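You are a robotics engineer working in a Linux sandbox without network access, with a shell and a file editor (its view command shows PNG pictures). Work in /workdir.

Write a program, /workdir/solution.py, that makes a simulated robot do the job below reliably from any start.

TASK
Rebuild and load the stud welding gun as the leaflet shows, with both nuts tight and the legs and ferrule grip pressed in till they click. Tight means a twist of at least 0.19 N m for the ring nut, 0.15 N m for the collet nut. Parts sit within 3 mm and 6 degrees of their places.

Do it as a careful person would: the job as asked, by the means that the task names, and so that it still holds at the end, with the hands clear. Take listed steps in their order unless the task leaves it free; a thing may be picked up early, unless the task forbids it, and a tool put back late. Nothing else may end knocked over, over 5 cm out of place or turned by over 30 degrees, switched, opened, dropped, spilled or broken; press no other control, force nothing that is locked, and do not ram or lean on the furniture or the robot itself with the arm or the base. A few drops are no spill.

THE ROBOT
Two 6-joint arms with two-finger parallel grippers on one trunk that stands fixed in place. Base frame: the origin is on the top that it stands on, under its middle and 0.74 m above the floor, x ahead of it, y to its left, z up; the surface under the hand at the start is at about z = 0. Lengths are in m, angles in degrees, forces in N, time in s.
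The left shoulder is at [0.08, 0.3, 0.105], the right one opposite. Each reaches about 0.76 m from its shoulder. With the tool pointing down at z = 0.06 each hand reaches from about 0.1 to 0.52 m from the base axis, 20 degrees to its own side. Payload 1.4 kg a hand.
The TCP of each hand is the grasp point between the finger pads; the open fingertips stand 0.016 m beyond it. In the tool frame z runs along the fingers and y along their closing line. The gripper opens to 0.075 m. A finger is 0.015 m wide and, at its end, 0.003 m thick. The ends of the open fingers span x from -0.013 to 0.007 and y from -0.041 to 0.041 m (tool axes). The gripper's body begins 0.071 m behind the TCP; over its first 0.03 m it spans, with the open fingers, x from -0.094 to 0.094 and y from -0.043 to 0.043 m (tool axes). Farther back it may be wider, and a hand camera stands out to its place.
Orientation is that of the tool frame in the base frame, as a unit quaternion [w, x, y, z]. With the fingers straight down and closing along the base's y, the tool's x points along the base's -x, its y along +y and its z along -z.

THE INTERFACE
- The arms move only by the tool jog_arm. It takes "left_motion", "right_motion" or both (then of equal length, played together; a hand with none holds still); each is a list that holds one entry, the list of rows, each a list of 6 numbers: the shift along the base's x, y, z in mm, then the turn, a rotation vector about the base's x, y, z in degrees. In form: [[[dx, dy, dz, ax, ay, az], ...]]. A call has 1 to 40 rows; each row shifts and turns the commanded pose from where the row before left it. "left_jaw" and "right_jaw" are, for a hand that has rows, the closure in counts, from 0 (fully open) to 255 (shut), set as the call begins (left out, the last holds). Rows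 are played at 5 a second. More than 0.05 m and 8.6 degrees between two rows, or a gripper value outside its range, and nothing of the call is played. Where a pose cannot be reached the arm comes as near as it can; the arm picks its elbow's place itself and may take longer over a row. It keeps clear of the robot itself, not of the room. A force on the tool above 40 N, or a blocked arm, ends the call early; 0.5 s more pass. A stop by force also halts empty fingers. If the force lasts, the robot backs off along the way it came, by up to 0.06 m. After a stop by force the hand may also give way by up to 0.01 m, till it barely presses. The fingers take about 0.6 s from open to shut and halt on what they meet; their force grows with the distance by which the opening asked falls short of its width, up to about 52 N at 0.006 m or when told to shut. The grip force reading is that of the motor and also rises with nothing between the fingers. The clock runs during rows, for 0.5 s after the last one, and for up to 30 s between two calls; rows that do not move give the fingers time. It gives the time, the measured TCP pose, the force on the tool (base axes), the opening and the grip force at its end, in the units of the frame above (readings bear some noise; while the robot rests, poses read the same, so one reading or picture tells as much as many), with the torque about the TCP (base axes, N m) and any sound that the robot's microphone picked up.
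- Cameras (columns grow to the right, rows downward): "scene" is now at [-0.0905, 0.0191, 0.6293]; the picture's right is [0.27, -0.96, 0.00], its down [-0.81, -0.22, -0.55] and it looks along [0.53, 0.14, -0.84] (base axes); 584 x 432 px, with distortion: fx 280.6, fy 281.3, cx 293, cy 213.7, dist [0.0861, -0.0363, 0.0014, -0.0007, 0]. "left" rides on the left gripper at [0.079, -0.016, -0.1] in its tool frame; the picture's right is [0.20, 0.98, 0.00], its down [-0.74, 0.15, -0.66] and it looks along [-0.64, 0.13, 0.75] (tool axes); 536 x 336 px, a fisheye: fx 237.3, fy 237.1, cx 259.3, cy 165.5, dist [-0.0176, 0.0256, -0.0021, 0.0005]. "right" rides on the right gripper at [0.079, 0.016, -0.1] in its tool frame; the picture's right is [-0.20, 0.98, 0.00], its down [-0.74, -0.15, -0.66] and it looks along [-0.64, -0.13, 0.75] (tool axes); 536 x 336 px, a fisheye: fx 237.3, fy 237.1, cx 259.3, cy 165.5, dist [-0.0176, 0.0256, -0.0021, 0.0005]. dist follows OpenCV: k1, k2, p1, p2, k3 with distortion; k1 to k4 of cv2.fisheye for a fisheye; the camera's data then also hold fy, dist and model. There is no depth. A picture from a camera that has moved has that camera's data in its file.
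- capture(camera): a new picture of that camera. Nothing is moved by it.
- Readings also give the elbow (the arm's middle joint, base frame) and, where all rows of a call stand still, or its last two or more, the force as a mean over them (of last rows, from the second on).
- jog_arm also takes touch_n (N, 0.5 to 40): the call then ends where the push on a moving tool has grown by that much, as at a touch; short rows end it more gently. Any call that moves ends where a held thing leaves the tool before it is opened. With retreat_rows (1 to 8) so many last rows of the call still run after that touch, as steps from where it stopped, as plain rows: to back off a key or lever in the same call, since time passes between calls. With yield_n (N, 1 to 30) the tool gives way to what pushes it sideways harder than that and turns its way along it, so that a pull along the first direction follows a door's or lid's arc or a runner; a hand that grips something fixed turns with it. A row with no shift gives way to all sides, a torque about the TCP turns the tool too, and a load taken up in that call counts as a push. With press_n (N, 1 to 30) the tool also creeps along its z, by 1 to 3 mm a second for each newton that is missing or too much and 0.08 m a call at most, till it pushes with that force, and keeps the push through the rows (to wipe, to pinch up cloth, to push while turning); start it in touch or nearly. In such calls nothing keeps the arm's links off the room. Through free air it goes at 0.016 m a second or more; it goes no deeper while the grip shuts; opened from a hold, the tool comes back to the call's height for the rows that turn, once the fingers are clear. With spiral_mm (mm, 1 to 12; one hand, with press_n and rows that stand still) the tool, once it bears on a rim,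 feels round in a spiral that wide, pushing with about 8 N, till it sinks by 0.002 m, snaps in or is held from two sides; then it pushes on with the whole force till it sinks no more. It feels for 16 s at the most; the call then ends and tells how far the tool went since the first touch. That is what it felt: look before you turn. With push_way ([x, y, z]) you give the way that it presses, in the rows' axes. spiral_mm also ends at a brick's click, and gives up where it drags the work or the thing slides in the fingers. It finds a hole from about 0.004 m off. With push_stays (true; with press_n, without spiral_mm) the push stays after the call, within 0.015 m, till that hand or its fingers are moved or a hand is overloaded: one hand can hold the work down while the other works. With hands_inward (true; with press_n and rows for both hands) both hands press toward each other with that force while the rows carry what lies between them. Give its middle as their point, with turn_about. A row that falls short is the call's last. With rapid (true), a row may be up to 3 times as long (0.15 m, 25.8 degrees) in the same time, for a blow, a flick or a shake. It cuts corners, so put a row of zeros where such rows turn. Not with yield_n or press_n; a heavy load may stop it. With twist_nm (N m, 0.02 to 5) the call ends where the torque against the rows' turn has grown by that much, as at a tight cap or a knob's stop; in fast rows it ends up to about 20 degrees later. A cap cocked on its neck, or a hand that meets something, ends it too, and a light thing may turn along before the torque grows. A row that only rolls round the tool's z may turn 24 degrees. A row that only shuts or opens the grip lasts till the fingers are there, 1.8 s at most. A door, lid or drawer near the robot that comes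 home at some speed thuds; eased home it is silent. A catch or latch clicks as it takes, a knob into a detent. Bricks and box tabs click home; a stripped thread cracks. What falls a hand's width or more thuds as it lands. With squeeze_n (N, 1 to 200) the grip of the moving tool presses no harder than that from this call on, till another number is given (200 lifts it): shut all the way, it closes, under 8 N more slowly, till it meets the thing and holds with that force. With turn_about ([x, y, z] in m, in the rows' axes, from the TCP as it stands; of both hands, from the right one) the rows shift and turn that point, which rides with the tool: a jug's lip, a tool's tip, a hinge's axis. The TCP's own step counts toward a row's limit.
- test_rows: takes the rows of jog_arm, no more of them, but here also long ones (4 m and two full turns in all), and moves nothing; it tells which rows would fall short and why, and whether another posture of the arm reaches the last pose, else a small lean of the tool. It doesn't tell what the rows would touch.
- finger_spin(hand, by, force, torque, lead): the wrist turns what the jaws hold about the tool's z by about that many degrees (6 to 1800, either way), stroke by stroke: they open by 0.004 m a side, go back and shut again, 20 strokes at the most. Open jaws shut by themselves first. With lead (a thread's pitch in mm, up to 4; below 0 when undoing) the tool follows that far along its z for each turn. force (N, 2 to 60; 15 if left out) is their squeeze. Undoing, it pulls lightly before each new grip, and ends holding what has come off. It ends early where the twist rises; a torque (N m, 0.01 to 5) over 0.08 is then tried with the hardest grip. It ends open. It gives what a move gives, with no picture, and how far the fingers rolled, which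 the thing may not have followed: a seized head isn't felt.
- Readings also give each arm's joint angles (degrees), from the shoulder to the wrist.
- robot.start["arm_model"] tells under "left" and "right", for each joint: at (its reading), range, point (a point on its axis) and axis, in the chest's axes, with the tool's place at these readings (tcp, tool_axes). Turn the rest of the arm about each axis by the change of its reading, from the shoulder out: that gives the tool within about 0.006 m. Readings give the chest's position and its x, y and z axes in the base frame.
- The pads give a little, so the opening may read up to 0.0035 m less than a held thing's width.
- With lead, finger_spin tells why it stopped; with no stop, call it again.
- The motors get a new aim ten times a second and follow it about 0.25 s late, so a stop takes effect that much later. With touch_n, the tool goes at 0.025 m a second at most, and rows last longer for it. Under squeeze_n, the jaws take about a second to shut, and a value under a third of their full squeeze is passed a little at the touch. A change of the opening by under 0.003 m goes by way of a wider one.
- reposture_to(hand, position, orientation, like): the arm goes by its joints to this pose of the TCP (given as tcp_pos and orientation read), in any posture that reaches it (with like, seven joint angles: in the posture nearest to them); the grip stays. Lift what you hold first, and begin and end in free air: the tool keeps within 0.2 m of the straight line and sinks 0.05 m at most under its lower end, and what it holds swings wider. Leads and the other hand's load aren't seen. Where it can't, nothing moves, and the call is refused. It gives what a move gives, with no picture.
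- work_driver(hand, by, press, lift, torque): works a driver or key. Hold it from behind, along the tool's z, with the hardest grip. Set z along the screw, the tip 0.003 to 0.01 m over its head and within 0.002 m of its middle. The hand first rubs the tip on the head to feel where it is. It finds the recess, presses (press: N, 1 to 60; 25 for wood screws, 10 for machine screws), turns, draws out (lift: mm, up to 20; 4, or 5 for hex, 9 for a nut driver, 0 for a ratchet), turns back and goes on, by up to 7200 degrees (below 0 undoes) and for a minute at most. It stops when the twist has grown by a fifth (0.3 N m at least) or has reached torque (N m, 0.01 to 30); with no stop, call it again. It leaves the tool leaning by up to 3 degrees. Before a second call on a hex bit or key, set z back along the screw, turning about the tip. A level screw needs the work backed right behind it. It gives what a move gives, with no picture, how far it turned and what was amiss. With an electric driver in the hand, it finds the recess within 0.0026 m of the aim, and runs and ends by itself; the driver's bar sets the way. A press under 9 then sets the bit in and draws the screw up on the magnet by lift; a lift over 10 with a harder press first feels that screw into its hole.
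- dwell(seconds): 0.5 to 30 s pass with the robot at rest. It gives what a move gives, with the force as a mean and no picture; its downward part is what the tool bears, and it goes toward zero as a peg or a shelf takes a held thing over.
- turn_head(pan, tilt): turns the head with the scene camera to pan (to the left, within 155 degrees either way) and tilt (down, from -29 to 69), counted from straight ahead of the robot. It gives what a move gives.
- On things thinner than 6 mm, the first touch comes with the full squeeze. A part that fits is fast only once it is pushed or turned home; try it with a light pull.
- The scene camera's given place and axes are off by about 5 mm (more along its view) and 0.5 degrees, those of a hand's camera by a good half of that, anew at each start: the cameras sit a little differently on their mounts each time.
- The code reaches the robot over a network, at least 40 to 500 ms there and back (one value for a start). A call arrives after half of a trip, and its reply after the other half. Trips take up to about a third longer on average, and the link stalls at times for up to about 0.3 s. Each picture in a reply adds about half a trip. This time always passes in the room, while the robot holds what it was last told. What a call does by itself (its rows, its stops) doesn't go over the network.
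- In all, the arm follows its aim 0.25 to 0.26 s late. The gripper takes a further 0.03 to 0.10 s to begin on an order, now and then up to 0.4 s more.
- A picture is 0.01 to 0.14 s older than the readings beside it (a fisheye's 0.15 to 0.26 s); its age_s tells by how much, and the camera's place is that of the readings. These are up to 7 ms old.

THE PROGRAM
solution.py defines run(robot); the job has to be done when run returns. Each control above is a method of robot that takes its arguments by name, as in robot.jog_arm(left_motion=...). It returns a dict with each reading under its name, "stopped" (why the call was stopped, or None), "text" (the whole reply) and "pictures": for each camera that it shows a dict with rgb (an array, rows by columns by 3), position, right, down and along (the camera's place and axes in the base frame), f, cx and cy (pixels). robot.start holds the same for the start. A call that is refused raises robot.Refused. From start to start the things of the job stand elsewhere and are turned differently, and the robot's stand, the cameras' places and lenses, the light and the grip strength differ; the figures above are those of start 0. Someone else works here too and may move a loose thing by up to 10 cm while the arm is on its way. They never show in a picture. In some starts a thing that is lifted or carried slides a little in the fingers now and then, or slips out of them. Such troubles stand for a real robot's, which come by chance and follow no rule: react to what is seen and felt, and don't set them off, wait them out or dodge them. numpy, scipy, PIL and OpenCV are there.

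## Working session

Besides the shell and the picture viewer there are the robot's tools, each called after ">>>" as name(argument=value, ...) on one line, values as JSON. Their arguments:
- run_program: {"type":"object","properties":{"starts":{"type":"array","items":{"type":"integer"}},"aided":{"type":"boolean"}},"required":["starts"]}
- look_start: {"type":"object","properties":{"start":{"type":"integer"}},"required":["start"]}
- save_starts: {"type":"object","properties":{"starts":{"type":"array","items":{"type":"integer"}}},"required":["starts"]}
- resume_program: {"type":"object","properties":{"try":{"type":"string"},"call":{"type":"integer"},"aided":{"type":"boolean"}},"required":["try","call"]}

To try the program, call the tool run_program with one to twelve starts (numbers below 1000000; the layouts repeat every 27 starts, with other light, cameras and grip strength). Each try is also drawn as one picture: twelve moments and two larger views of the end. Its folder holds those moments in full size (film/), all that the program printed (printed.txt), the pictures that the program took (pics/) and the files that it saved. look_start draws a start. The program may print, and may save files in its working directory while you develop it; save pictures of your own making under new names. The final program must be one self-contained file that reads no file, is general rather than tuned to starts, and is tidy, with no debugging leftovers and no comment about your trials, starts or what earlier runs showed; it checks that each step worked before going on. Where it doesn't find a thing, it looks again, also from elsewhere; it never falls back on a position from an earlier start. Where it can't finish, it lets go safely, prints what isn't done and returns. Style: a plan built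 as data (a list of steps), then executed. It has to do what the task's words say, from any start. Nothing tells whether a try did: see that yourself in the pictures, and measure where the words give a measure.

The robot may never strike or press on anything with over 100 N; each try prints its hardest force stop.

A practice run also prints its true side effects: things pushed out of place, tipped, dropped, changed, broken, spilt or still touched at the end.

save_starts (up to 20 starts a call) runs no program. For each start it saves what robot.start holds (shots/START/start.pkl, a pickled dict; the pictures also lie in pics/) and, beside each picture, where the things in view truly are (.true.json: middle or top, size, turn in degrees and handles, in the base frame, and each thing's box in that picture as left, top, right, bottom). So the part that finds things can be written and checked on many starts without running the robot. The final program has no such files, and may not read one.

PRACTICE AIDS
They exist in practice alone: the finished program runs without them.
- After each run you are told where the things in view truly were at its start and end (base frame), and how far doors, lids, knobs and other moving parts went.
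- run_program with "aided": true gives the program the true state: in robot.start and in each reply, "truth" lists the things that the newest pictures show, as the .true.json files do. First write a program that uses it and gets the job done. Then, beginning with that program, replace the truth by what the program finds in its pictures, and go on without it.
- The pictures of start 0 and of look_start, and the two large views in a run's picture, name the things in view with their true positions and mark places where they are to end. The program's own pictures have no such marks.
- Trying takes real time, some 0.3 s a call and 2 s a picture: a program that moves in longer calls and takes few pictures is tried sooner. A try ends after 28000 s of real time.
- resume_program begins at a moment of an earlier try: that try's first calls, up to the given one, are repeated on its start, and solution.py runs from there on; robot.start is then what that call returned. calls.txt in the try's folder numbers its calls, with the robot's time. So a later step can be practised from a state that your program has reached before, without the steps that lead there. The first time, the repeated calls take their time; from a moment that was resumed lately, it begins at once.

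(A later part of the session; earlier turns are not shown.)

```bash
cd /workdir && cat src/head.txt src/things.py src/world.py src/grasps.py
```

```text
"""Rebuilds and loads the stud welding gun in the order of its leaflet.

The job is the list PLAN at the end of this file. All things are found by their colours and measured by
their edges; one filter keeps the true places of the hands, cameras and parts.
"""
from belief import *

# ---------------------------------------------------------------- the things of the job

BLUE = Tint((-2.2, -0.2), (-0.33, 0.52), (0.14, 0.14))
ORANGE = Tint((-2.4, -0.1), (0.52, -0.5), (0.16, 0.2))
YELLOW = Tint((-1.8, 0.1), (0.13, -0.6), (0.08, 0.17))
RED = Tint((-1.6, -0.2), (0.9, 0.02), (0.2, 0.12))
BLACK = Tint((-2.6, -0.7), (-0.06, 0.15), (0.04, 0.07))
SILVER = Tint((-1.3, 0.5), (-0.06, 0.12), (0.035, 0.05))
CREAM = Tint((0.14, 0.5), (-0.03, 0.04), (0.03, 0.04))
PAPER = Tint((-0.5, 0.5), (-0.05, 0.1), (0.02, 0.025))
WOOD = Tint((-1.0, 0.15), (0.08, -0.1), (0.025, 0.035))

BLOCK_TOP, BOSS_TOP, LEG_SPAN = 113.7, 124.9, 46.0
BORE = [(11.1 * x, 11.1 * y, BOSS_TOP) for x, y in ((1, 1), (-1, 1), (-1, -1), (1, -1))]

GUN = [box((-29, 29), (-60, 60), (89, BLOCK_TOP)),
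       tube(0, 18.5, BLOCK_TOP, BOSS_TOP),
       Mark(*[("ring", (0, y, BLOCK_TOP), 5.2) for y in (-LEG_SPAN, LEG_SPAN)],
            *[("line", BORE[i], BORE[i - 1]) for i in range(4)]),
       box((-54.8, 54.8), (-75, 75), (0, 7.9)),
       tube(0, 39.3, 7.9, 28.1),
       tube(0, 30.75, 28.1, 89, rims=[1]),
       *[tube(0, 5.7, 7.9, 11.5, (x, y), rims=[2], sides=[]) for x in (-41, 41) for y in (-61, 61)],
       Hull([(x, y, z) for y in (-15, 15) for x, z in ((20, 46.5), (20, 75.8), (137, 26.6), (137, 57.2))],
            [(0, 2), (1, 3), (2, 3), (4, 6), (5, 7), (6, 7), (3, 7), (2, 6)]),
       box((30, 66), (-8, 8), (66, 84), []),
       Hull([(x, y, z) for y in (-13, 13) for x, z in ((137, 30), (137, 54), (180, 0), (231, 0), (231, 28))], [])]

RACK = [box((-18, 18), (-120, 70), (3.3, 18.6)),
        box((-18, 18), (-139, 89), (0, 3.3), [(1, 3), (5, 7), (1, 5), (3, 7)]),
        Mark(("ring", (0, 50, 18.6), 6))]

LEAFLET = [Hull([(x, y, z) for x in (-210.5, 210.5) for y, z in ((-95, 4), (55, 264.7), (-92, 0), (59, 262))],
                [(0, 4), (1, 5), (0, 1), (4, 5)]),
           box((-210.5, 210.5), (-92, 97), (0, 3), []),
           Hull([(x, y, z) for x in (-150, 150) for y, z in ((-90, 0), (97, 0), (58, 258))], [])]

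BACK_WALL = [box((0, 300), (-2000, 2000), (-800, 1500), [])]
MAST = [tube(0, 49, 0, 52), tube(0, 38, 52, 100),
        Hull([(x + dx, y, z) for x, z in ((0, 100), (-170, 480)) for dx in (-22, 22) for y in (-22, 22)])]
ARM_FOOT = [box((-38, 38), (-102, 102), (0, 5))]

SPRING = [tube(7.2, 8.6, 0.9, 20.9, rims=[1, 2, 3])]
PISTON = [box((-9.6, 9.6), (-9.6, 9.6), (0.4, 12.8)),
          Lathe([(0, 12.8), (8.85, 12.8), (8.85, 41), (8.85, 57.6), (6.55, 57.6), (6.55, 42), (0, 42)],
                rims=[1, 2, 3, 4])]
RING_NUT = [tube(9.65, 23.55, 0.5, 15.5, rims=[1, 2, 3])]
BELLOWS = [Lathe([(9.6, 0.9), (12.3, 0.9), (15.3, 2.4), (15.3, 18.1), (12.3, 20), (9.6, 20)], rims=[0, 2, 3, 5])]
COLLET = [tube(4.0, 5.7, 0.7, 37)]
COLLET_NUT = [tube(6.3, 13.2, 0.5, 15.6, rims=[1, 2, 3])]
STUD = [tube(0, 3.6, 0.8, 48)]
LEG = [Lathe([(0, 1), (4.9, 1), (4.9, 103.6), (2.95, 103.6), (2.95, 116), (0, 116)], rims=[1, 2, 4])]
FOOT_PLATE = [tube(12.2, 19.9, 0.7, 10.1),
              *[tube(3.5, 8.9, 0.7, 8.2, (x, 0)) for x in (-LEG_SPAN, LEG_SPAN)],
              *[box(x, (-7.5, 7.5), (0.7, 8), [(0, 4), (1, 5), (2, 6), (3, 7)]) for x in ((-41, -17), (17, 41))]]
GRIP = [Lathe([(5.6, 0.6), (11.75, 0.6), (11.75, 11), (15.2, 11), (15.2, 19.3), (9, 19.3), (9, 10.8), (5.6, 10.8)],
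              rims=[0, 1, 3, 4, 5, 7])]
FERRULE = [tube(4.4, 8.45, 0.6, 15.4)]


def finger_shape(sign, width, carrier):
    def corners(*points):
        return [(x, sign * (y + width / 2), z) for x, y, z in points]

    middle = (7.5, 0, -12.6), (7.5, 6.5, -12.6), (-16.5, 0, 1.9), (-16.5, 6.5, 1.9)
    heel = (-42.8, 0, -38.1), (-42.8, 12.5, -38.1)
    solids = [Hull(corners((7.5, 0, 15.6), (7.5, 1.5, 15.6), (-4.5, 0, 15.6), (-4.5, 1.5, 15.6), *middle),
                   [(1, 5), (2, 6), (0, 2)]),
              Hull(corners(*middle, (11.7, 0, -51.6), (11.7, 20.9, -57.9), *heel), [(1, 5), (2, 6)]),
              Hull(corners((11.7, 3, -57.9), (11.7, 20.9, -57.9), (11.7, 4, -64), (11.7, 20.9, -64), *heel,
                           (-60, 0, -64.6), (-60, 20.9, -64.6), (-20, 3, -64.6), (-20, 20.9, -64.6)),
                   [(1, 3)] if carrier else [(1, 3), (2, 3), (3, 9)])]
    if carrier:
        solids.append(Hull(corners(*[(x, y, z) for x in (-25, 11.7) for y in (-32, 20.9) for z in (-68.6, -65.3)]),
                           [(5, 7), (6, 7), (2, 6)]))
    return solids


def hand_shape(side, width):
    sign = 1 if side == "left" else -1
    return [*finger_shape(sign, width, True), *finger_shape(-sign, width, False),
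            box((-94, 8), (-43, 43), (-130, -69), [])]


# Balls (x, y, z, radius) that enclose each link, in the link's frame.
LINK_BALLS = ([(0, 0, -75, 42), (0, 0, -35, 42), (20, 0, 0, 52)],
              [(0, 0, 60, 42), (0, 0, 110, 38), (0, 0, 160, 40), (0, 0, 210, 48), (0, 0, 264, 60)],
              [(15, 0, 55, 56), (75, 0, 60, 46), (130, 0, 60, 38), (185, 0, 60, 38), (245, 0, 60, 50)],
              [(10, 0, -35, 44), (40, 0, -72, 42)],
              [(0, 0, 0, 38)],
              [(0, 0, -38, 35)])


def body_balls(side):
    """Balls that enclose the gripper's body and its camera, in the tool frame."""
    y = -16 if side == "left" else 16
    return np.array([*[(x, edge, -77, 14) for x in (-80, -56, -30, -5) for edge in (-30, 30)],
                     (-44, 0, -98, 37), (-79, 0, -86, 20), (-8, 0, -78, 17),
                     (0, y, -132, 15), (25, y, -125, 15), (52, y, -118, 14), (81, y, -106, 22)])


def finger_balls(width):
    balls = [(x, sign * (width / 2 + 9), -61, 11) for x in (-85, -66) for sign in (-1, 1)]
    for z, count in ((-57, 3), (-41, 4), (-27, 4), (-15, 4), (-5, 4), (3, 4), (9, 4), (14.2, 4)):
        half = 0.75 + 0.125 * (15.6 - z)
        for x in np.linspace(-4.5 - 0.72 * (15.6 - z) + half, 7.5 - 0.1 * min(z + 12, 0) - half, count):
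            balls += [(x, sign * (width / 2 + half), z, half * 1.1 + 0.3) for sign in (-1, 1)]
    return np.array(balls)
from space import *

# ---------------------------------------------------------------- the bench and what stands on it


@dataclass
class Kind:
    """A kind of part. On the table its edges and tint usually add up to clarity.

    It is held across width, with the fingertips at one of tips over its foot."""
    shape: list
    tint: Tint
    clarity: float
    height: float
    width: float
    tips: tuple
    squeeze: float = 45
    period: float = 0

    @property
    def faintest(self):
        """The least that edges and tint add up to, as in the shade of a hand."""
        return 0.8 * self.clarity - 0.46


KINDS = {
    "plunge spring": Kind(SPRING, BLUE, 1.4, 22, 17.3, (12, 15.5), 25),
    "gun piston": Kind(PISTON, SILVER, 1.0, 58, 17.6, (36,), period=90),
    "ring nut": Kind(RING_NUT, BLACK, 1.35, 16, 47, (3,)),
    "dust bellows": Kind(BELLOWS, ORANGE, 1.5, 21, 29.5, (5,), 25),
    "stud collet": Kind(COLLET, ORANGE, 1.6, 38, 11.4, (21,), 35),
    "collet nut": Kind(COLLET_NUT, SILVER, 1.3, 16, 26, (3,)),
    "long weld stud": Kind(STUD, SILVER, 1.0, 50, 7.2, (26,)),
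    "first gun leg": Kind(LEG, SILVER, 1.0, 118, 9.6, (36, 62, 84)),
    "second gun leg": Kind(LEG, SILVER, 1.0, 118, 9.6, (36, 62, 84)),
    "foot plate": Kind(FOOT_PLATE, BLUE, 1.5, 11, 39.3, (1.8,), period=180),
    "ferrule grip": Kind(GRIP, YELLOW, 1.4, 20, 30, (13,)),
    "ceramic ferrule": Kind(FERRULE, CREAM, 1.05, 16, 16.6, (7.5,), 20),
}
IN_RACK = {"long weld stud": (0, 0, 4), "first gun leg": (0, -50, 4), "second gun leg": (0, -100, 4)}


class Part(Body):
    def __init__(self, belief, name):
        self.kind = KINDS[name]
        super().__init__(belief, name, self.kind.shape)
        self.seat, self.missed, self.fallen = None, [], False

    @property
    def loose(self):
        return self.found and self.parent is None

    @property
    def lying(self):
        return lean(self.pose) > 45

    @property
    def tint(self):
        """Grey parts show their tint only against the table."""
        return self.kind.tint if self.parent is None or norm(self.kind.tint.hue) > 0.3 else None

    def seat_at(self, T, gun):
        self.seat = T
        self.put(T, FIXED, gun)

    def unsettle(self, mm, degrees):
        """Allows for its lying elsewhere on the table."""
        self.loosen(upright(mm, degrees * bool(self.kind.period or self.lying)), pose(self.middle, self.pose[:3, :3].T))

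    def feet(self, T):
        """The points of the part that are lowest at T, toward each of four sides."""
        points = edge_points(self.shape, inv(T)[:3, 3], 1.5)[0]
        return points[(apply(T, points) @ [(0.1, -0.1, 0, 0), (0, 0, 0.1, -0.1), (1, 1, 1, 1)]).argmin(0)]

    def ground(self):
        """Takes in that those feet of a fallen part that are next to the table rest on it."""
        for foot in sorted(self.feet(self.pose), key=lambda foot: apply(self.pose, foot)[2]):
            gap, up = apply(self.pose, foot)[2] - 0.3, self.pose[2, :3]
            if gap < 3:
                self.belief.fuse(None, self, np.array([[*up, *np.cross(foot, up) * RAD]]) / 0.4, np.array([-gap / 0.4]))

    def strayed(self, T):
        change = untwist(inv(T) @ self.pose)
        return norm(change[:3]) > 14 or norm(change[3:]) > 14

    def lose(self):
        """Keeps only where the part was last known to be."""
        self.put(self.pose, FIXED)
        self.found, self.seat = False, None

    def sway(self):
        """Allows for the play that a fitted part has."""
        self.put(self.seat, [0.7, 0.7, 0.3, 0.8, 0.8, 1], self.parent)


class World:
    def __init__(self, robot):
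        self.belief = Belief()
        self.rig = Rig(robot, self.belief)
        self.arms = self.rig.arms
        pictures = {name: Picture(data) for name, data in robot.start["pictures"].items()}
        self.head = Frame(self.belief, pictures["scene"].given, FIXED)
        self.cameras = {"scene": Frame(self.belief, np.eye(4), [4, 4, 6, 0.45, 0.45, 0.45], self.head)}
        for side, arm in self.arms.items():
            mount = inv(read_pose(robot.start, side)) @ pictures[side].given
            self.cameras[side] = Frame(self.belief, mount, [2, 2, 3.5, 0.3, 0.3, 0.3], arm.wrist)
        self.gun, self.rack, self.leaflet, self.wall = (
            Body(self.belief, *entry) for entry in
            (("gun body", GUN), ("rack", RACK), ("leaflet", LEAFLET), ("wall", BACK_WALL)))
        self.parts = {name: Part(self.belief, name) for name in KINDS}
        own = [Body(self.belief, "mast", MAST, np.eye(4))]
        own[0].berth = 22
        own += [Body(self.belief, "arm foot", ARM_FOOT, pose(SHOULDER[side] * [1, 1, 0])) for side in SIDES]
        self.fixtures = [self.gun, self.rack, self.leaflet, self.wall, *own]
        self.bodies = [*self.fixtures, *self.parts.values()]
        self.setbacks, self.tried = 0, []
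        self.table_colours, self.chance = {}, np.ones(len(WORK_AREA))
        self.first_views = {name: View(self, name, picture) for name, picture in pictures.items()}
        for side in SIDES:
            self.first_views[side].measure_fingers()

    def other(self, arm):
        return self.arms[SIDES[arm.side == "left"]]

    def look(self, camera):
        """Takes a picture and finds the camera's true place from the fixtures that it shows."""
        picture = self.rig.picture(camera)
        if camera == "scene" and norm(rotvec(inv(self.head.pose) @ picture.given)) > 1:
            self.head.put(picture.given, [1, 1, 1, 0.3, 0.3, 0.3])
        view = View(self, camera, picture)
        if camera in SIDES:
            view.measure_fingers()
        for fixture in sorted((self.gun, self.rack), key=lambda body: norm(body.position - view.camera.position)):
            view.measure(fixture)
        return view
from world import *

# ---------------------------------------------------------------- choosing how to hold a part


def holding(tip, yaw, pitch):
    """The tool's pose in the frame of a part whose foot lies tip below the fingertips."""
    R = pointing(yaw, pitch)
    on_axis = R @ (1 + 2.5 * np.clip(pitch / 22, -1, 1), 0, 15.6 - max(pitch - 30, 0) * 0.12)
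    lowest = min((R @ (x, 0, 15.6))[2] for x in (-4.5, 7.5))
    return pose((-on_axis[0], -on_axis[1], tip - lowest), R)


def shallow(tool, kind):
    """Draws a grasp back till the fingertips clear the table that the part lies on."""
    deepest = apply(tool, [(-4.5, 0, 15.6), (7.5, 0, 15.6)])[:, 0].max()
    return shifted(tool, (min(kind.width / 2 - 0.7 - deepest, 0), 0, 0))


def grasps_of(part):
    """The poses of the tool in a part's frame that may hold it, and what each costs."""
    kind = part.kind
    if part.lying:
        found = [(shallow(holding(tip + more, 0, pitch), kind), more + (80 - pitch) / kind.width)
                 for tip in kind.tips for more in (0, 3) for pitch in range(45, 81, 5)]
    else:
        yaws = {0: [0], 90: np.arange(0, 90, 15), 180: np.arange(-30, 31, 10)}[kind.period]
        found = [(holding(tip, yaw, pitch), 4 * i + (yaw / 25) ** 2 * (kind.period == 180))
                 for i, tip in enumerate(kind.tips) for yaw in yaws for pitch in range(-15, 61, 5)]
    return tuple(np.array(column) for column in zip(*found))


def spins(kind, T):
    """The poses that are the same as T for a part of this kind."""
    return np.array([T @ pose(R=rot_z(a)) for a in np.arange(0, 360, kind.period or 10)])


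def posture_costs(space, tools, rise=0, draw=0, spare=2.5):
    """What it costs to have the hand on the way to each tool pose, from rise above and draw behind it."""
    side, shares = space.arm.side, np.linspace(0, 1, 5 if rise else 1)
    ways = tools.reshape(-1, 1, 4, 4).repeat(len(shares), 1)
    across, along = ways[:, 0, :3, 1], ways[:, 0, :3, 2]
    ways[..., :3, 3] += shares[:, None] * (rise * UP - draw * along)[:, None]
    q = space.arm.wrist.joints_for(ways)
    ahead = np.cross(across, UP)
    pitch = np.arctan2((along * ahead).sum(1), -along[:, 2]) / RAD
    outward = unit((ways[:, 0, :3, 3] - SHOULDER[side]) * [1, 1, 0])
    yaw = np.arccos((unit(ahead) * outward).sum(1).clip(-1, 1)) / RAD
    stretch = np.nan_to_num(-q[..., 2].min(1) - 35).clip(0)
    off_axis = np.linalg.norm((ways @ inv(TOOL))[..., :2, 3] - SHOULDER[side][:2], axis=2).min(1)
    room = np.minimum(joint_room(side, q).min(1), (off_axis - 45) / 5)
    costs = (((pitch - 10) / 20) ** 2 + (yaw / 45) ** 2 + (across[:, 2] / 0.15) ** 2 + (stretch / 8) ** 2
             + ((9 - room).clip(0) / 2.2) ** 2)
    costs[(room < max(spare, 0.7)) | (stretch > 34 - 2 * spare) | (costs > 65 - 8 * spare)] = np.inf
    reached = np.flatnonzero(np.isfinite(costs))
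    for start in range(0, len(reached), 60):
        i = reached[start:start + 60]
        gaps = space.gaps(q[i].reshape(-1, 6)).reshape(len(i), len(shares), -1)
        fine, rest = (gaps[..., 0] - 3 * shares).min(1), gaps[..., 1:-1].min((1, 2))
        clear = (fine > 0.6 * spare - 1) & (rest > 3 * spare - 2.5) & (gaps[..., -1].min(1) > 0.4 * spare - 1)
        costs[i] += np.where(clear, 40 / (fine + 2).clip(1) + 140 / (rest + 5).clip(1), np.inf)
    return costs.reshape(tools.shape[:-2])


@dataclass
class Place:
    """A pose of a part in a frame (None is the table); the hand comes from rise above and draw behind."""
    frame: Body
    local: np.ndarray
    rise: float = 8
    draw: float = 42

    @property
    def pose(self):
        return self.local if self.frame is None else self.frame.pose @ self.local

    def way_out(self, tool):
        return self.rise * UP - self.draw * tool[:3, 2]


def present_place(part):
    """Where a part is; from the rack or the gun it has to be drawn straight up."""
    if part.parent is None:
        return Place(None, part.pose)
    return Place(None, part.pose, max(part.kind.height - part.kind.tips[0] + 25, 45), 0)


def hold_costs(world, part, arm, place, grasps, opening, spare=2.5):
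    """For each grasp the cost of holding the part at the place, and the best of its equal poses there.

    Poses of the hand that have been tried in vain cost more."""
    space = Space(world, arm, part.kind.width + opening, ignore=[part], alone=True)
    poses = spins(part.kind, place.pose)
    tools = poses[:, None] @ grasps
    costs = posture_costs(space, tools, place.rise, place.draw, spare)
    for tried in [tool for user, tool in world.tried if user is arm]:
        costs += 12 * np.exp(-(((tools - tried) / [0.5, 0.5, 0.5, 35]) ** 2).sum((-1, -2)))
    return costs.min(0), poses[costs.argmin(0)]


def free_spots(world, part):
    """A few places on the table, clear of all other things, where the part can be put down."""
    grid = np.array([(x, y, 0.0) for x in range(140, 441, 30) for y in range(-300, 301, 30)])
    gaps = np.min([body.distance(grid + 5 * UP) for body in world.bodies if body.found and body is not part], 0)
    worth = np.minimum(gaps - part.radius, 80) - np.linalg.norm(grid - (240, 0, 0), axis=1) / 8
    worth[gaps < part.radius + 25] = -np.inf
    spots = []
    while len(spots) < 4 and np.isfinite(worth.max()):
        spots.append(grid[worth.argmax()])
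        worth[np.linalg.norm(grid - spots[-1], axis=1) < 110] = -np.inf
    yaws = range(0, 180, 45) if part.kind.period == 180 else [0]
    return [Place(None, pose(spot, rot_z(yaw))) for spot in spots for yaw in yaws]


@dataclass
class Move:
    """One carry of a part: the arm, how wide it opens, the tool's pose at both ends, and the place reached."""
    cost: float
    arm: Arm
    width: float
    tool: np.ndarray
    end: np.ndarray
    place: Place


def next_move(world, part, seat):
    """The first move of the best route to the seat: straight there, or by way of a free spot."""
    grasps, base = grasps_of(part)

    def options(place, opening, spare):
        return {arm: hold_costs(world, part, arm, place, grasps, opening, spare) for arm in world.arms.values()}

    def carry(here, there, place):
        moves = []
        for arm, (costs, poses) in here.items():
            total = costs + there[arm][0] + base
            i = int(total.argmin())
            moves.append(Move(total[i], arm, part.kind.width + opening, poses[i] @ grasps[i],
                              there[arm][1][i] @ grasps[i], place))
        return min(moves, key=lambda move: move.cost)

    routes = []
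    for spare, opening, surcharge in (2.5, 12, 0), (1, 8, 14), (0, 6, 28):
        start, end = options(present_place(part), opening, spare), options(seat, 7, max(spare, 1.5))
        moves = [carry(start, end, seat)]
        for stop in free_spots(world, part) if moves[0].cost > 36 and part.name not in IN_RACK else ():
            midway = options(stop, 12, 2.5)
            moves.append(carry(start, midway, stop))
            moves[-1].cost += carry(midway, end, seat).cost + 14
        routes += [(move.cost + surcharge, move) for move in moves]
        cost, best = min(routes, key=lambda route: route[0])
        if cost < 60 + surcharge:
            break
    if not np.isfinite(cost):
        raise Trouble(f"no arm can bring the {part.name} to its place")
    return best
```

```bash
cd /workdir && cat build.py; cat src/search.py src/handling.py
```

```text
import re,sys
ORDER='geo kinematics belief things arm sight space world grasps travel fixtures search handling fitting screwing plan'.split()
out=open('/workdir/src/head.txt').read()
for m in ORDER:
    s=open(f'/workdir/src/{m}.py').read()
    s=re.sub(r'^from \w+ import \*\n+','',s)
    out+=s.rstrip()+'\n\n\n'
open(sys.argv[1] if len(sys.argv)>1 else '/workdir/solution.py','w').write(out.rstrip()+'\n')
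from fixtures import *

# ---------------------------------------------------------------- finding the loose parts

LIKELY = 0.72


def on_table(view, pixels, height=0.0):
    """The points at this height over the table that the pixels show, and how many mm a pixel spans there."""
    camera = view.camera.pose
    rays = view.picture.ray(pixels) @ camera[:3, :3].T
    far = (camera[2, 3] - height) / np.maximum(-rays[..., 2:], 1e-3)
    return camera[:3, 3] + far * rays, far[..., 0] / view.picture.f[0]


def patches(view, tint, free):
    """The patches of a tint (their pixels) that have bare table around them and belong to no known thing."""
    picture = view.picture
    mask = np.uint8((picture.evidence(tint) > 0.5) & (free > 0.5))
    _, labels, stats, centres = cv2.connectedComponentsWithStats(cv2.dilate(mask, np.ones((3, 3))))
    points, scales = on_table(view, centres)
    near = (np.hypot(points[:, 0] - 60, np.abs(points[:, 1]) - 300) < 680) & (view.world.wall.distance(points) > 15)
    inner, found = cv2.erode(free, np.ones((5, 5))), []
    for label in np.flatnonzero(near & picture.shows(centres) & (scales < 4.3) & (stats[:, 4] > 15))[:80]:
        own = np.uint8(labels == label)
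        ring = (cv2.dilate(own, np.ones((9, 9))) - cv2.dilate(own, np.ones((5, 5)))) * free
        bare = (ring * picture.evidence(BENCH)).sum() / (ring.sum() + 1)
        if label and bare > 0.5 and (own * mask * inner).sum() > max(3, 0.35 * (own * mask).sum()):
            found.append(np.argwhere(own * mask)[:, ::-1])
    return found


def covered_share(view, part, fit, patch):
    """How much of the patch the fitted part accounts for."""
    shifts = np.array([(0, 0), (1.5, 0), (-1.5, 0), (0, 1.5), (0, -1.5)])
    rays = view.picture.ray(patch[::1 + len(patch) // 200, None] + shifts).reshape(-1, 3)
    return hidden(3000 * rays, [(part.shape, fit.pose)]).reshape(-1, 5).any(1).mean()


def likeness(part, fit):
    """How well a fit on the table compares with the usual look of the part, which counts 1."""
    return (fit.trust + fit.contrast) / part.kind.clarity


def guesses(view, part, patch):
    """Poses of the part that might explain a patch, each with its doubt."""
    kind, radius = part.kind, part.radius
    middle, scale = on_table(view, patch.mean(0), kind.width / 2)
    if not 0.25 * radius < (np.ptp(patch, axis=0) + 1).max() * scale < 3 * radius + 6 * scale:
        return
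    off, lifted = 3 + 1.5 * scale + radius / 12, part.fallen * np.array([0, 0, 3, 4, 4, 0])
    for share in [0.5] if kind.tint is not SILVER or kind.height < kind.width else [0.15, 0.5, 0.9]:
        foot = on_table(view, patch.mean(0), share * kind.height)[0] * [1, 1, 0]
        for yaw in np.arange(0, kind.period or 1, 45):
            yield pose(foot, rot_z(yaw)), spread(upright(off, 15 * bool(kind.period)) + lifted)
    if part.fallen and kind.period != 180:
        slender = kind.height > 3 * kind.width
        along = np.linalg.svd(on_table(view, patch, kind.width / 2)[0] - middle, full_matrices=False)[2][0]
        doubt = [2 + radius / 15, 1 + 1.5 * scale + 2 * (not slender), off + radius / 6, 5 if slender else 15, 9, 0]
        for yaw in bearing(along) + np.arange(0, 360, 180 if slender else 45):
            yield pose(middle, rot_z(yaw) @ rot_y(90)) @ pose(-part.middle), spread(doubt, pose(part.middle))


def sightings(view, part, patch):
    """The fits of the part to this patch, and what each is worth."""
    camera, scale = view.camera.pose, on_table(view, patch.mean(0))[1]
    for T, doubt in guesses(view, part, patch):
        covers = view.in_front(apply(T, part.middle), part.radius + 20, part)
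        fit = view.fit(part.shape, inv(camera) @ T, doubt, covers, part.kind.tint)
        if fit is not None:
            worth = likeness(part, fit) * covered_share(view, part, fit, patch) * min(1, 0.3 + fit.outline.share)
            T = camera @ fit.pose
            missed = sum(norm(place - T[:3, 3]) < 15 for place in part.missed)
            lift = apply(T, part.feet(T))[:, 2].min()
            yield worth - 0.15 * missed * (scale > 1.3) - max(-lift - 2, (lift - 3) / 3, 0) / 30, part, fit, patch


def spot(view, parts, free):
    """Looks in a view for these parts; each patch goes to the part that explains it best.

    Returns the places of the sightings that are too weak to go by."""
    found = [sighting for tint in {part.kind.tint for part in parts} for patch in patches(view, tint, free)
             for part in parts if part.kind.tint is tint for sighting in sightings(view, part, patch)]
    taken, hints = [], {}
    for worth, part, fit, patch in sorted(found, key=lambda sighting: -sighting[0]):
        if worth < 0.45 or part.found or any(covered_share(view, *other, patch) > 0.3 for other in taken):
            continue
        if worth < LIKELY:
            hints.setdefault(part, apply(view.camera.pose @ fit.pose, part.middle))
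            continue
        taken.append((part, fit))
        part.put(view.camera.pose @ fit.pose, FIXED)
        part.unsettle(20, 10)
        part.loosen(part.fallen * np.array([0, 0, 3 + part.radius / 8, 9, 9, 0]), pose(part.middle, part.pose[:3, :3].T))
        view.world.belief.fuse(view.camera, part, *fit.outline.equations(fit.pose, 0.8)[:2])
    return list(hints.values())


def reconsider(view, part, fit):
    """Turns a lying part end for end, or a square one about its axis, where that fits better than fit."""
    if part.lying:
        changes, doubt = [turned(np.eye(4), (180, 0, 0), part.middle)], [0, 0.5, 3, 0, 0, 0]
    else:
        changes, doubt = [pose(R=rot_z(turn)) for turn in (30, -30) if part.kind.period == 90], upright(0.5, 10)
    options = [(view.find(part, spread(doubt), change), change) for change in changes]
    other, change = max([option for option in options if option[0]], key=lambda option: option[0].merit, default=(fit, None))
    if other.merit < fit.merit + 0.03:
        return fit
    part.reframe(change)
    part.loosen(doubt)
    return other


def outdone(view, part, fit):
    """Tells whether a part fits much better in another posture."""
    rivals = [(worth, other) for patch in patches(view, part.kind.tint, view.uncovered(part))
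              if covered_share(view, part, fit, patch) > 0.2 for worth, _, other, _ in sightings(view, part, patch)]
    return any(worth > max(likeness(part, fit) + 0.12, LIKELY)
               and norm(apply(other.pose, part.middle) - apply(fit.pose, part.middle)) < 50 for worth, other in rivals)


def recheck(view, part):
    """Measures a loose part again, or gives it up where the view shows plainly that it is not there."""
    fit = view.find(part)
    if fit is None or fit.outline.share < 0.6 or norm(fit.pose[:3, 3]) / view.picture.f[0] > 2.2:
        return
    if part.fallen and outdone(view, part, fit):
        part.lose()
    elif fit.trust + max(fit.contrast, 0) > part.kind.faintest:
        fit = reconsider(view, part, fit)
        view.world.belief.fuse(view.camera, part, fit.weights, fit.values)
    elif fit.outline.share > 0.85:
        part.missed.append(part.position)
        part.lose()


def take_stock(view):
    """Brings the loose parts up to date with a view, and learns where the missing ones can hardly be."""
    world = view.world
    for part in world.parts.values():
        if part.loose:
            recheck(view, part)
    missing = [part for part in world.parts.values() if not part.found]
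    if missing:
        free = view.uncovered()
        hints = spot(view, missing, free)
        pixels, shown = view.shows(WORK_AREA + 8 * UP)
        shown &= view.picture.sample(pixels[:, None], cv2.erode(free, np.ones((9, 9))))[:, 0] > 0.5
        world.chance *= 1 - shown * np.interp(on_table(view, pixels)[1], (1.5, 3, 4.3), (0.9, 0.75, 0))
        for hint in hints:
            world.chance += 20 * world.chance.mean() * around(hint, 30)


def around(point, reach):
    """Weights for the work area that fall off with the distance from a point."""
    return np.exp(-((WORK_AREA - point)[:, :2] ** 2).sum(1) / reach ** 2)


def look_at(world, target, arms, eyes):
    """Has one of the arms look at a point, from a place away from the earlier eyes."""
    options = []
    for arm in arms:
        with suppress(Trouble):
            tools, costs = viewpoints(world, arm, target, (-5, 10, 25, 40), (210, 260, 330, 420))
            for eye in eyes:
                costs += 25 * np.exp(-2 * ((unit(tools[:, :3, 3] - target) - unit(eye - target)) ** 2).sum(1))
            options.append((arm, tools, costs + np.linalg.norm(tools[:, :3, 3] - target, axis=1) / 40))
    if not options:
        raise Trouble("no hand can look there")
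    arm, tools, costs = min(options, key=lambda option: option[2].min())
    travel_to_best(world, arm, tools, costs, True)
    eyes.append(arm.pose[:3, 3])
    return world.look(arm.side)


def calibrate(world, arm):
    """Learns where the hand truly is from two views of the gun."""
    eyes = []
    for _ in range(2):
        take_stock(look_at(world, apply(world.gun.pose, 60 * UP), [arm], eyes))


def expect(world, centre, reach):
    """Takes the missing parts to be most likely within reach of the centre."""
    gaps = np.min([body.distance(WORK_AREA + 8 * UP) for body in world.fixtures], 0)
    world.chance = (gaps > 6) * (0.02 + around(centre, reach))


def search(world, parts, looks):
    """Looks with the hands, and now and then with the head, where the missing parts are likeliest to be."""
    spots, eyes = WORK_AREA[::5], []
    nearness = np.array([around(point, 60) for point in spots])
    for look in range(looks):
        if all(part.found for part in parts):
            return
        with suppress(Trouble):
            if look % 5 == 0:
                take_stock(world.look("scene"))
            else:
                best = (nearness @ world.chance).argmax()
                world.chance *= 1 - 0.5 * nearness[best]
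                take_stock(look_at(world, spots[best] + 8 * UP, world.arms.values(), eyes))


def revisit(world, part, holder, places):
    """Looks for a part at places in the gun or the rack."""
    eyes, merits = [], np.zeros(len(places))
    for look in range(3):
        view = look_at(world, apply(holder.pose @ places[0], part.middle), world.arms.values(), eyes)
        for i, T in enumerate(places):
            part.put(T, [1, 1, 2.5, 1.5, 1.5, 2], holder)
            fit = view.find(part)
            merits[i] += 0 if fit is None else fit.merit / 3
        part.lose()
    if merits.max() > 0.45:
        part.put(places[merits.argmax()], [1, 1, 2.5, 1.5, 1.5, 2], holder)
        view.measure(part)


def locate(world, part, haunts):
    """Finds a lost part on the table, or else at one of its haunts nearby; a fallen one is viewed from all sides."""
    last, eyes = part.position, []
    expect(world, last, 170)
    search(world, [part], 10)
    while part.fallen and part.found and len(eyes) < 3:
        take_stock(look_at(world, apply(part.pose, part.middle), world.arms.values(), eyes))
    if part.fallen and part.found:
        part.ground()
    for holder, places in haunts:
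        if not part.found and norm(((holder.pose @ places[0])[:3, 3] - last)[:2]) < 30:
            revisit(world, part, holder, places)
    if not part.found:
        part.put(pose(last), FIXED)
        part.found, part.fallen = False, True
        raise Trouble(f"the {part.name} is nowhere to be seen")


class Survey:
    """Finds the fixtures, the hands' true places and the loose parts."""

    def __str__(self):
        return "looking the bench over"

    def do(self, world):
        for arm in world.arms.values():
            if world.setbacks:
                park(world, arm, 50 * (world.setbacks % 2))
            else:
                arm.must_follow(paced(arm.side, [arm.joints, np.array([arm.joints[0], *TUCKED])]))
        for pan in 15, 40, -15, -40:
            world.rig.call("turn_head", pan=pan, tilt=58 - 3 * world.setbacks)
            view = world.look("scene")
            if find_fixtures(world, view):
                break
        else:
            raise Trouble("the gun, the rack or the leaflet is not in sight")
        expect(world, world.gun.position, 400)
        take_stock(view)
        world.rig.call("turn_head", pan=0, tilt=60)
        for arm in world.arms.values():
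            calibrate(world, arm)
            park(world, arm)
        search(world, world.parts.values(), 10)
from search import *

# ---------------------------------------------------------------- taking and leaving parts

SLID = np.array([2.5, 0.05, 2.5, 0.1, 6, 3])


def headroom(part, tool):
    """How far the fingertips have to rise from a grasp to be over the part."""
    top = apply(part.pose, np.concatenate([solid.corners for solid in part.shape]))[:, 2].max()
    return top - apply(tool, (1.5, 0, 15.6))[2] + 5


def contact(part):
    """In the frame of a held part: the middle of the pads, with z up the part and y across the pads."""
    tool = inv(part.local)
    across = unit(tool[:3, 1] * [1, 1, 0])
    height = np.clip(apply(tool, (1.5, 0, 10))[2], 0, part.kind.height)
    return pose(height * UP, np.column_stack([np.cross(across, UP), across, UP]))


def centre_in_fingers(part):
    """Takes in that flat pads hold a round part midway between them, with its axis along their faces."""
    at, axis = apply(part.local, contact(part)[:3, 3]), part.local[:3, 2]
    centred = shifted(turned(part.local, np.cross(axis, axis * [1, 0, 1]) / RAD, at), [0, -at[1], 0])
    part.tie(part.parent, centred, [1e3, 0.15, 1e3, 0.3, 1e3, 1e3], contact(part))


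def spans(arm, part):
    return -4 < arm.width - part.kind.width < 2.5


def check_width(arm, part):
    if not spans(arm, part):
        raise Trouble(f"the {part.name} is not between the fingers")


def close_on(arm, part):
    arm.grip(part.kind.squeeze)
    if part.loose and not spans(arm, part):
        part.lose()
    check_width(arm, part)
    part.ride(arm.wrist)
    arm.load, part.seat = part, None
    part.loosen([0.4, 3, 0.4, 2, 1.0, 1.5], contact(part))
    centre_in_fingers(part)


def check_hold(view, part):
    """Measures a held part, allowing for its having slid in the fingers."""
    belief = view.world.belief
    fits = [(view.find(part, spread(slid, contact(part))), slid) for slid in (SLID, 3 * SLID)]
    fit, slid = max(fits, key=lambda found: found[0].trust - found[1][0] / 100 if found[0] else -1)
    if fit is None or fit.trust < 0.3:
        raise Trouble(f"the {part.name} is not seen in the fingers")
    expected = fit.weights @ belief.doubt(view.camera, part) @ fit.weights.T + np.eye(6)
    if fit.values @ np.linalg.solve(expected, fit.values) > 20:
        part.loosen(slid, contact(part))
    belief.fuse(view.camera, part, fit.weights, fit.values)


def take(world, part, move):
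    """Grips the part where it is and lifts it, unless it is in the gun already."""
    arm, grasp = move.arm, inv(part.pose) @ move.tool
    planned = {other: other.pose for other in world.parts.values() if other.loose}
    way, support = present_place(part).way_out(move.tool), part.parent
    clear = min(headroom(part, move.tool) / way[2], 0.9)

    def over(share):
        return shifted(part.pose @ grasp, share * way)

    def sight():
        view = world.look(arm.side)
        if not view.measure(part, 0.35):
            part.lose()
        return view

    def must_be_there():
        if not part.found:
            raise Trouble(f"the {part.name} is not where it was")

    def retreat():
        if arm.load is None:
            arm.open_to(move.width)
            arm.glide(over(1), 6, free=False)

    travel(world, arm, over(1), move.width)
    if support is None:
        part.unsettle(4, 4)
        arm.wrist.loosen(arm.wrist.DRIFT * (1.5 + min(world.setbacks, 3)))
    take_stock(sight())
    must_be_there()
    for other in world.parts.values():
        if other.loose and (other is part or norm(other.position - part.position) < 130):
            if other not in planned or other.strayed(planned[other]):
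                raise Trouble(f"the {other.name} has moved")
    with undone_by(retreat):
        arm.glide(over(clear), 6)
        sight()
        must_be_there()
        arm.settle(over(clear), 1.8, tries=2)
        arm.glide(over(0.02), 4)
        world.look(arm.side).measure(part)
        arm.settle(over(0), 0.8, tries=3)
        close_on(arm, part)
    if support is not world.gun:
        arm.glide(shifted(arm.pose, way * min(1, 40 / norm(way))), 5)
    check_width(arm, part)
    check_hold(world.look(arm.side), part)


def let_go(arm, part, support):
    arm.relax()
    part.ride(support)
    arm.load = None
    arm.open_to(part.kind.width + 7)


def backed_off(arm, tool, distance):
    """The pose from drawing the open fingers away in their own plane, as steeply as the arm can."""
    back = np.cross(UP, tool[:3, 1])
    goals = np.array([shifted(tool, distance * (np.cos(slope) * UP + np.sin(slope) * back))
                      for slope in np.arange(0, 80, 15) * RAD])
    return goals[joint_room(arm.side, arm.wrist.joints_for(goals)).clip(None, 2).argmax()]


def set_down(world, arm, places):
    """Puts the held part down on the table, at the best of the places."""
    part = arm.load
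    grasp = inv(part.local)[None]
    options = [(*hold_costs(world, part, arm, place, grasp, 8, 0.5), place) for place in places]
    costs, poses, place = min(options, key=lambda option: option[0][0])
    if not np.isfinite(costs[0]):
        raise Trouble(f"there is no room to put the {part.name} down")
    way = place.way_out(poses[0] @ grasp[0])
    travel(world, arm, shifted(poses[0] @ grasp[0], way))
    check_hold(world.look(arm.side), part)
    arm.glide(shifted(poses[0] @ inv(part.local), 6 * UP), 6)
    arm.glide(shifted(poses[0] @ inv(part.local), -1.5 * UP), 2, free=False, push=arm.give(-UP, point=part.position))
    let_go(arm, part, None)
    part.put(poses[0], FIXED)
    part.unsettle(3, 3)
    arm.glide(shifted(arm.pose, way), 6)
    if not world.look(arm.side).measure(part):
        part.lose()
```

```bash
cd /workdir && cat src/fitting.py src/screwing.py src/plan.py
```

```text
from handling import *

# ---------------------------------------------------------------- fitting a part into the gun


@dataclass
class Gate:
    """The height of a part's foot where it has to go into (way 1) or over (way -1) other parts, or the gun."""
    height: float
    way: int
    hosts: tuple


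def into(height, *hosts):
    return Gate(height, 1, hosts)


def over(height, *hosts):
    return Gate(height, -1, hosts)


def sits(part, seat, proud):
    miss = inv(seat) @ part.local
    return norm(miss[:2, 3]) < 2.5 and miss[2, 3] < proud and lean(miss) < 5


def seen_seated(world, part, seat, proud=1.8):
    """Looks with both hands for the part at its seat in the gun or above it; tells whether it is there."""
    part.put(shifted(seat, UP), [1, 1, 3, 1.5, 1.5, 2], world.gun)
    if not any([world.look(side).measure(part) for side in SIDES]):
        part.lose()
    return part.found and sits(part, seat, proud)


@dataclass
class Fitting:
    """A part goes down through its gates to rest (mm over the table) at (0, y) of the gun.

    It is let go drop above that, or pressed in till it clicks."""
    name: str
    rest: float
    gates: list
    y: float = 0
    yaw: float = 0
    click: bool = False
    drop: float = 0

    def __str__(self):
        return f"fitting the {self.name}"

    def at(self, height):
        return pose((0, self.y, height), rot_z(self.yaw))

    def place(self, world):
        height = self.rest + self.drop
        return Place(world.gun, self.at(height), self.gates[0].height - height + 14, 0)

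    def haunts(self, world):
        """Where else than on the table the part may be."""
        in_gun = world.gun, [self.at(height) for height in np.arange(self.rest, self.gates[0].height + 3, 7)]
        return [in_gun, (world.rack, [pose(IN_RACK[self.name])])] if self.name in IN_RACK else [in_gun]

    def fetch(self, world, part, place):
        """Gets the part into a hand that can bring it to its place, by way of the table if need be."""
        afresh = world.setbacks > 0 and world.setbacks % 2 == 0 and part.name not in IN_RACK
        for _ in range(4):
            if isinstance(part.parent, Wrist):
                arm = world.arms[part.parent.side]
                costs, poses = hold_costs(world, part, arm, place, inv(part.local)[None], 7, 0)
                if np.isfinite(costs[0]) and not afresh:
                    return arm, poses[0]
                set_down(world, arm, free_spots(world, part))
            if not part.found:
                raise Trouble(f"the {part.name} is not where it was put")
            move, afresh = next_move(world, part, place), False
            world.tried += [(move.arm, move.tool), (move.arm, move.end)]
            stand_by(world, world.other(move.arm), [move.tool, move.end])
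            take(world, part, move)
            if move.place is not place:
                set_down(world, move.arm, [move.place])
        raise Trouble(f"no hand gets a good hold of the {part.name}")

    def do(self, world):
        part = world.parts[self.name]
        if not world.setbacks:
            world.rig.clicked, world.tried = False, []
        if not part.found:
            locate(world, part, self.haunts(world))
        if part.parent is world.gun and sits(part, self.at(self.rest), 2) and world.rig.clicked >= self.click:
            part.seat_at(self.at(self.rest), world.gun)
        else:
            Insertion(world, part, self, *self.fetch(world, part, self.place(world))).run()


class Insertion:
    """Guides a held part through its gates, watched by the cameras of both hands."""

    def __init__(self, world, part, fitting, arm, goal):
        self.world, self.part, self.fitting, self.arm = world, part, fitting, arm
        self.yaw = bearing((inv(world.gun.pose) @ goal)[:, 0])
        self.gate = fitting.gates[0]

    @property
    def hosts(self):
        return [self.world.parts[name] for name in self.gate.hosts]

    @property
    def height(self):
        return apply(inv(self.world.gun.pose), self.part.position)[2]

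    @property
    def engaged(self):
        x, y, z = apply(inv(self.world.gun.pose), self.part.position)
        return np.hypot(x, y - self.fitting.y) < 6 and z < self.fitting.gates[0].height + 8

    def tool(self, height, aside=(0, 0, 0), tilt=(0, 0, 0)):
        """The tool's pose that puts the part's foot so high on the axis of the gate."""
        gun = self.world.gun.pose
        axes = [inv(gun) @ host.pose for host in self.hosts] or [pose((0, self.fitting.y, 0))]
        points = np.array([T[:3, 3] + T[:3, 2] * (self.gate.height - T[2, 3]) / T[2, 2] for T in axes])
        yaw = self.yaw + (wrap(bearing(points[0] - points[1]) - self.yaw, 180) if len(points) == 2 else 0)
        goal = shifted(gun @ pose((*points.mean(0)[:2], height), rot_z(yaw)), aside)
        return turned(goal, tilt, goal[:3, 3]) @ inv(self.part.local)

    def inspect(self, disturbed=True):
        check_width(self.arm, self.part)
        if disturbed:
            self.part.loosen([0.4, 0.05, 0.4, 0.1, 1.5, 0.7], contact(self.part))
            for host in self.hosts:
                host.sway()
        for arm in self.arm, self.world.other(self.arm):
            view = self.world.look(arm.side)
            if arm is self.arm:
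                check_hold(view, self.part)
            else:
                view.measure(self.part)
            for host in self.hosts:
                view.measure(host)

    def move_to(self, height, force=0.0, mm=2.0):
        push = self.arm.give(-force * UP, point=self.part.position)
        self.arm.glide(self.tool(height), mm, 2, push=push, free=False)

    def line_up(self):
        arm, level = self.arm, self.gate.height
        travel(self.world, arm, self.tool(level + 14))
        stand_by(self.world, self.world.other(arm), [self.tool(level)])
        self.inspect()
        arm.glide(self.tool(level + 6), 3)
        self.inspect(disturbed=False)
        arm.settle(self.tool(level + 4), 0.5, self.part.local[:3, 3], tries=2)

    def go_straight(self):
        if self.height > self.gate.height + 12:
            self.move_to(self.gate.height + 4, mm=4)
        self.move_to(self.gate.height - 4)

    def go_slanted(self, side):
        """Tips the part so that the rims overlap, drags it till they catch, and stands it up."""
        arm, level = self.arm, self.gate.height
        way = side * unit((self.part if self.part.kind.period == 180 else arm).pose[:3, 1] * [1, 1, 0])
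        tilt = 5.5 * self.gate.way * np.cross(UP, way)
        for _ in range(2):
            arm.glide(self.tool(level + 4, -1.5 * way, tilt), 3, 3, free=False)
        arm.glide(self.tool(level - 1, -1.5 * way, tilt), 2, free=False)
        centred = arm.joints_along([self.tool(level - 1, tilt=tilt)])[0] + arm.bias
        arm.play([centred + arm.give(drag * way - 2.2 * UP, point=self.part.position)
                  for drag in np.linspace(0, 1.5, 7)])
        self.move_to(level - 5, 2)

    def enter(self, gate):
        self.gate = gate
        for attempt in range(7):
            if attempt > 0:
                self.move_to(gate.height + 6, mm=3)
                self.inspect()
            self.go_slanted((-1) ** (attempt - 1)) if attempt % 3 else self.go_straight()
            if self.height > gate.height - 2.5:
                self.move_to(gate.height - 3, 2.5)
            if self.height < gate.height - 2.5:
                return
        raise Trouble(f"the {self.part.name} does not go in")

    def go_down(self):
        """Lowers the part to its seat; one that clicks is pressed till it does."""
        level, click = self.fitting.rest + self.fitting.drop, self.fitting.click
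        for force in (2, 4, 6, 9) if click else (0 if self.fitting.drop else 2, 4, 6):
            with suppress(Trouble):
                self.move_to(level - click * (force > 2), force, mm=3)
            if self.world.rig.clicked if click else self.height < level + 1.8:
                return
        if self.height > level + 5:
            raise Trouble(f"the {self.part.name} sticks above its seat")

    def withdraw(self):
        if self.engaged and spans(self.arm, self.part):
            self.move_to(self.fitting.gates[0].height + 12, mm=3)

    def run(self):
        world, arm, part, fitting = self.world, self.arm, self.part, self.fitting
        with undone_by(self.withdraw):
            if not self.engaged:
                self.line_up()
            for gate in fitting.gates:
                if self.height > gate.height - 2.5:
                    self.enter(gate)
            self.go_down()
        clear = headroom(part, arm.pose)
        let_go(arm, part, world.gun)
        arm.glide(backed_off(arm, arm.pose, max(clear + 3, 25)), 6, free=False)
        seat = pose((0, fitting.y, fitting.rest), rot_z(self.yaw))
        shows = fitting.rest + part.kind.height > BOSS_TOP
        if shows and not seen_seated(world, part, seat, 7 if fitting.click else 2):
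            raise Trouble(f"the {part.name} is not in its seat")
        if fitting.click and not world.rig.clicked:
            raise Trouble(f"the {part.name} did not click")
        part.seat_at(seat, world.gun)
from fitting import *

# ---------------------------------------------------------------- tightening a nut


@dataclass
class Tightening:
    """A nut is screwed down to rest (mm over the table), till it bears a twist (N m) well above needed."""
    name: str
    rest: float
    pitch: float
    needed: float

    def __str__(self):
        return f"tightening the {self.name}"

    def do(self, world):
        Strokes(world, world.parts[self.name], self).run()


class Strokes:
    """Turns a nut clockwise about the gun's axis, with a new grip for each stroke."""

    YAWS = np.arange(-270, 271, 6)
    PUSH = 2.5

    def __init__(self, world, nut, tightening):
        self.world, self.nut, self.tightening = world, nut, tightening
        self.arm, self.slant, self.first, self.last = self.widest_stroke()
        self.yaw, self.turned, self.start = (self.first + self.last) / 2 + 18, 0.0, nut.seat[2, 3]

    def widest_stroke(self):
        found = []
        for arm in self.world.arms.values():
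            space = Space(self.world, arm, self.nut.kind.width + 10, ignore=[self.nut], alone=True)
            for slant in range(0, 41, 5):
                tools = np.array([self.tool(yaw, slant, self.tightening.rest) for yaw in self.YAWS])
                free = np.isfinite(posture_costs(space, tools, 6, spare=3))
                ends = np.flatnonzero(np.diff(np.concatenate([[0], free, [0]]))).reshape(-1, 2)
                away = norm(arm.pose[:3, 3] - self.nut.position)
                found += [(min(6 * (b - a), 220) - slant - away / 8, arm, slant, self.YAWS[b - 1], self.YAWS[a])
                          for a, b in ends if b - a > 5]
        if not found:
            raise Trouble(f"no arm has room to turn the {self.nut.name}")
        return max(found, key=lambda stroke: stroke[0])[1:]

    def height(self, turned):
        return max(self.start - turned / 360 * self.tightening.pitch, self.tightening.rest)

    def tool(self, yaw, slant, height):
        return self.world.gun.pose @ pose(height * UP) @ holding(self.nut.kind.tips[0], yaw, slant)

    def arc(self, to, step):
        """Joint angles that swing the hand round the axis from its present yaw."""
        return self.arm.joints_along([self.tool(yaw, self.slant, self.height(self.turned + max(self.yaw - yaw, 0)))
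                                      for yaw in between(self.yaw, to, step)])

    def read_yaw(self):
        yaw = bearing(np.cross((inv(self.world.gun.pose) @ self.arm.pose)[:3, 1], UP))
        return self.yaw + wrap(yaw - self.yaw)

    def turn(self, to, step, **options):
        """Turns the gripped nut; tells whether it went without a stop."""
        push = self.arm.give(-self.PUSH * UP, point=self.nut.position)
        done = self.arm.follow(self.arc(to, step), push=push, free=False, **options)
        before, self.yaw = self.yaw, (self.yaw + to) / 2
        self.yaw = self.read_yaw()
        self.turned += before - self.yaw
        return done

    def grip(self):
        self.world.look(self.arm.side)
        self.arm.settle(self.tool(self.yaw, self.slant, self.height(self.turned)), 1.0, tries=2)
        self.arm.grip(200)
        check_width(self.arm, self.nut)

    def release(self):
        self.arm.relax()
        self.arm.open_to(self.nut.kind.width + 10)

    def regrip(self):
        self.release()
        self.arm.must_follow(self.arc(self.first, 7.5))
        self.yaw = self.first
        self.grip()

    def wrench(self):
        """Leads the hand by a few degrees at a time, which bounds the twist; tells whether the nut is tight."""
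        for nudge in range(14):
            if self.yaw < self.last + 6:
                self.regrip()
            self.turn(self.yaw - 5, 2.5, rest=2)
            twist_read = self.world.rig.reply[self.arm.side + "_ft_torque"][2]
            if twist_read > 2 * self.tightening.needed + 0.05:
                return True
            if nudge > 0 and twist_read < 0.15:
                break
        return False

    def screw(self):
        expected = (self.start - self.tightening.rest) / self.tightening.pitch * 360
        for _ in range(int((expected + 900) / (self.first - self.last)) + 4):
            if self.yaw < self.last + 12:
                self.regrip()
            if not self.turn(self.last, 6, twist_nm=self.tightening.needed + 0.1) and self.wrench():
                return
        raise Trouble(f"the {self.nut.name} does not get tight")

    def leave(self):
        self.nut.seat_at(pose(self.height(self.turned) * UP), self.world.gun)
        self.release()
        self.arm.glide(backed_off(self.arm, self.arm.pose, 35), 6, free=False)

    def run(self):
        world, arm, nut, tightening = self.world, self.arm, self.nut, self.tightening
        busy = [self.tool(yaw, self.slant, self.start) for yaw in (self.first, self.last, self.yaw)]
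        stand_by(world, world.other(arm), busy)
        travel(world, arm, backed_off(arm, busy[-1], 35), nut.kind.width + 10)
        world.look(arm.side)
        with undone_by(self.leave):
            arm.glide(self.tool(self.yaw, self.slant, self.start), 4)
            self.grip()
            self.screw()
        self.leave()
        seat = pose(tightening.rest * UP)
        seated = seen_seated(world, nut, seat)
        nut.seat_at(seat if seated or not nut.found else pose(nut.local[2, 3] * UP), world.gun)
        if not seated:
            raise Trouble(f"the {nut.name} is not down on its seat")
from screwing import *

LEGS = ("first gun leg", "second gun leg")
PLAN = [
    Survey(),
    Fitting("plunge spring", 90, [into(125)], drop=24),
    Fitting("gun piston", 112, [into(125)]),
    Fitting("ring nut", 119.7, [over(170, "gun piston"), over(159, "gun piston"), over(125)]),
    Tightening("ring nut", 115, 1.6, 0.19),
    Fitting("dust bellows", 131, [over(170, "gun piston"), over(159, "gun piston")]),
    Fitting("stud collet", 154, [into(170, "gun piston")]),
    Fitting("collet nut", 161.3, [over(192, "stud collet"), over(179, "stud collet"), over(170, "stud collet")]),
    Tightening("collet nut", 158, 1.1, 0.15),
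    Fitting("long weld stud", 173, [into(192, "stud collet")]),
    Fitting("first gun leg", 90, [into(114)], y=LEG_SPAN, click=True),
    Fitting("second gun leg", 90, [into(114)], y=-LEG_SPAN, click=True),
    Fitting("foot plate", 194.5, [over(223, *LEGS), over(208, *LEGS)], yaw=90),
    Fitting("ferrule grip", 194.5, [over(223, "long weld stud"), over(213, "foot plate"), into(205, "foot plate")], click=True),
    Fitting("ceramic ferrule", 206, [over(223, "long weld stud"), into(214.5, "ferrule grip")], drop=2),
]
ATTEMPTS = 10


def regroup(world):
    """After a trouble: finds out what the hands still hold, and makes room for a new attempt."""
    for arm in world.arms.values():
        arm.relax()
        if arm.load is not None and not spans(arm, arm.load):
            arm.load.lose()
            arm.load.fallen, arm.load = True, None
    if world.setbacks > 1 and world.gun.found:
        for arm in world.arms.values():
            with suppress(Trouble):
                if arm.load is None and world.setbacks % 3 == 0:
                    arm.wrist.forget(0.4)
                    calibrate(world, arm)
                park(world, arm)


def carry_out(world, step):
    """Does one step of the plan, trying again after a trouble; tells whether it is done."""
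    for world.setbacks in range(ATTEMPTS):
        try:
            if world.setbacks:
                regroup(world)
            step.do(world)
            return True
        except (Trouble, ValueError) as trouble:
            print(f"While {step}: {trouble}.")
    return False


def stand_down(world):
    """Puts down what a hand still holds, and takes both hands clear."""
    for arm in world.arms.values():
        with suppress(Trouble):
            if arm.load is not None:
                set_down(world, arm, free_spots(world, arm.load))
    for arm in world.arms.values():
        with suppress(Trouble):
            park(world, arm)


def run(robot):
    world = World(robot)
    left = list(PLAN)
    while left and carry_out(world, left[0]):
        left.pop(0)
    stand_down(world)
    print("Not done: " + ", ".join(map(str, left)) + "." if left else "The gun is rebuilt and loaded.")
```

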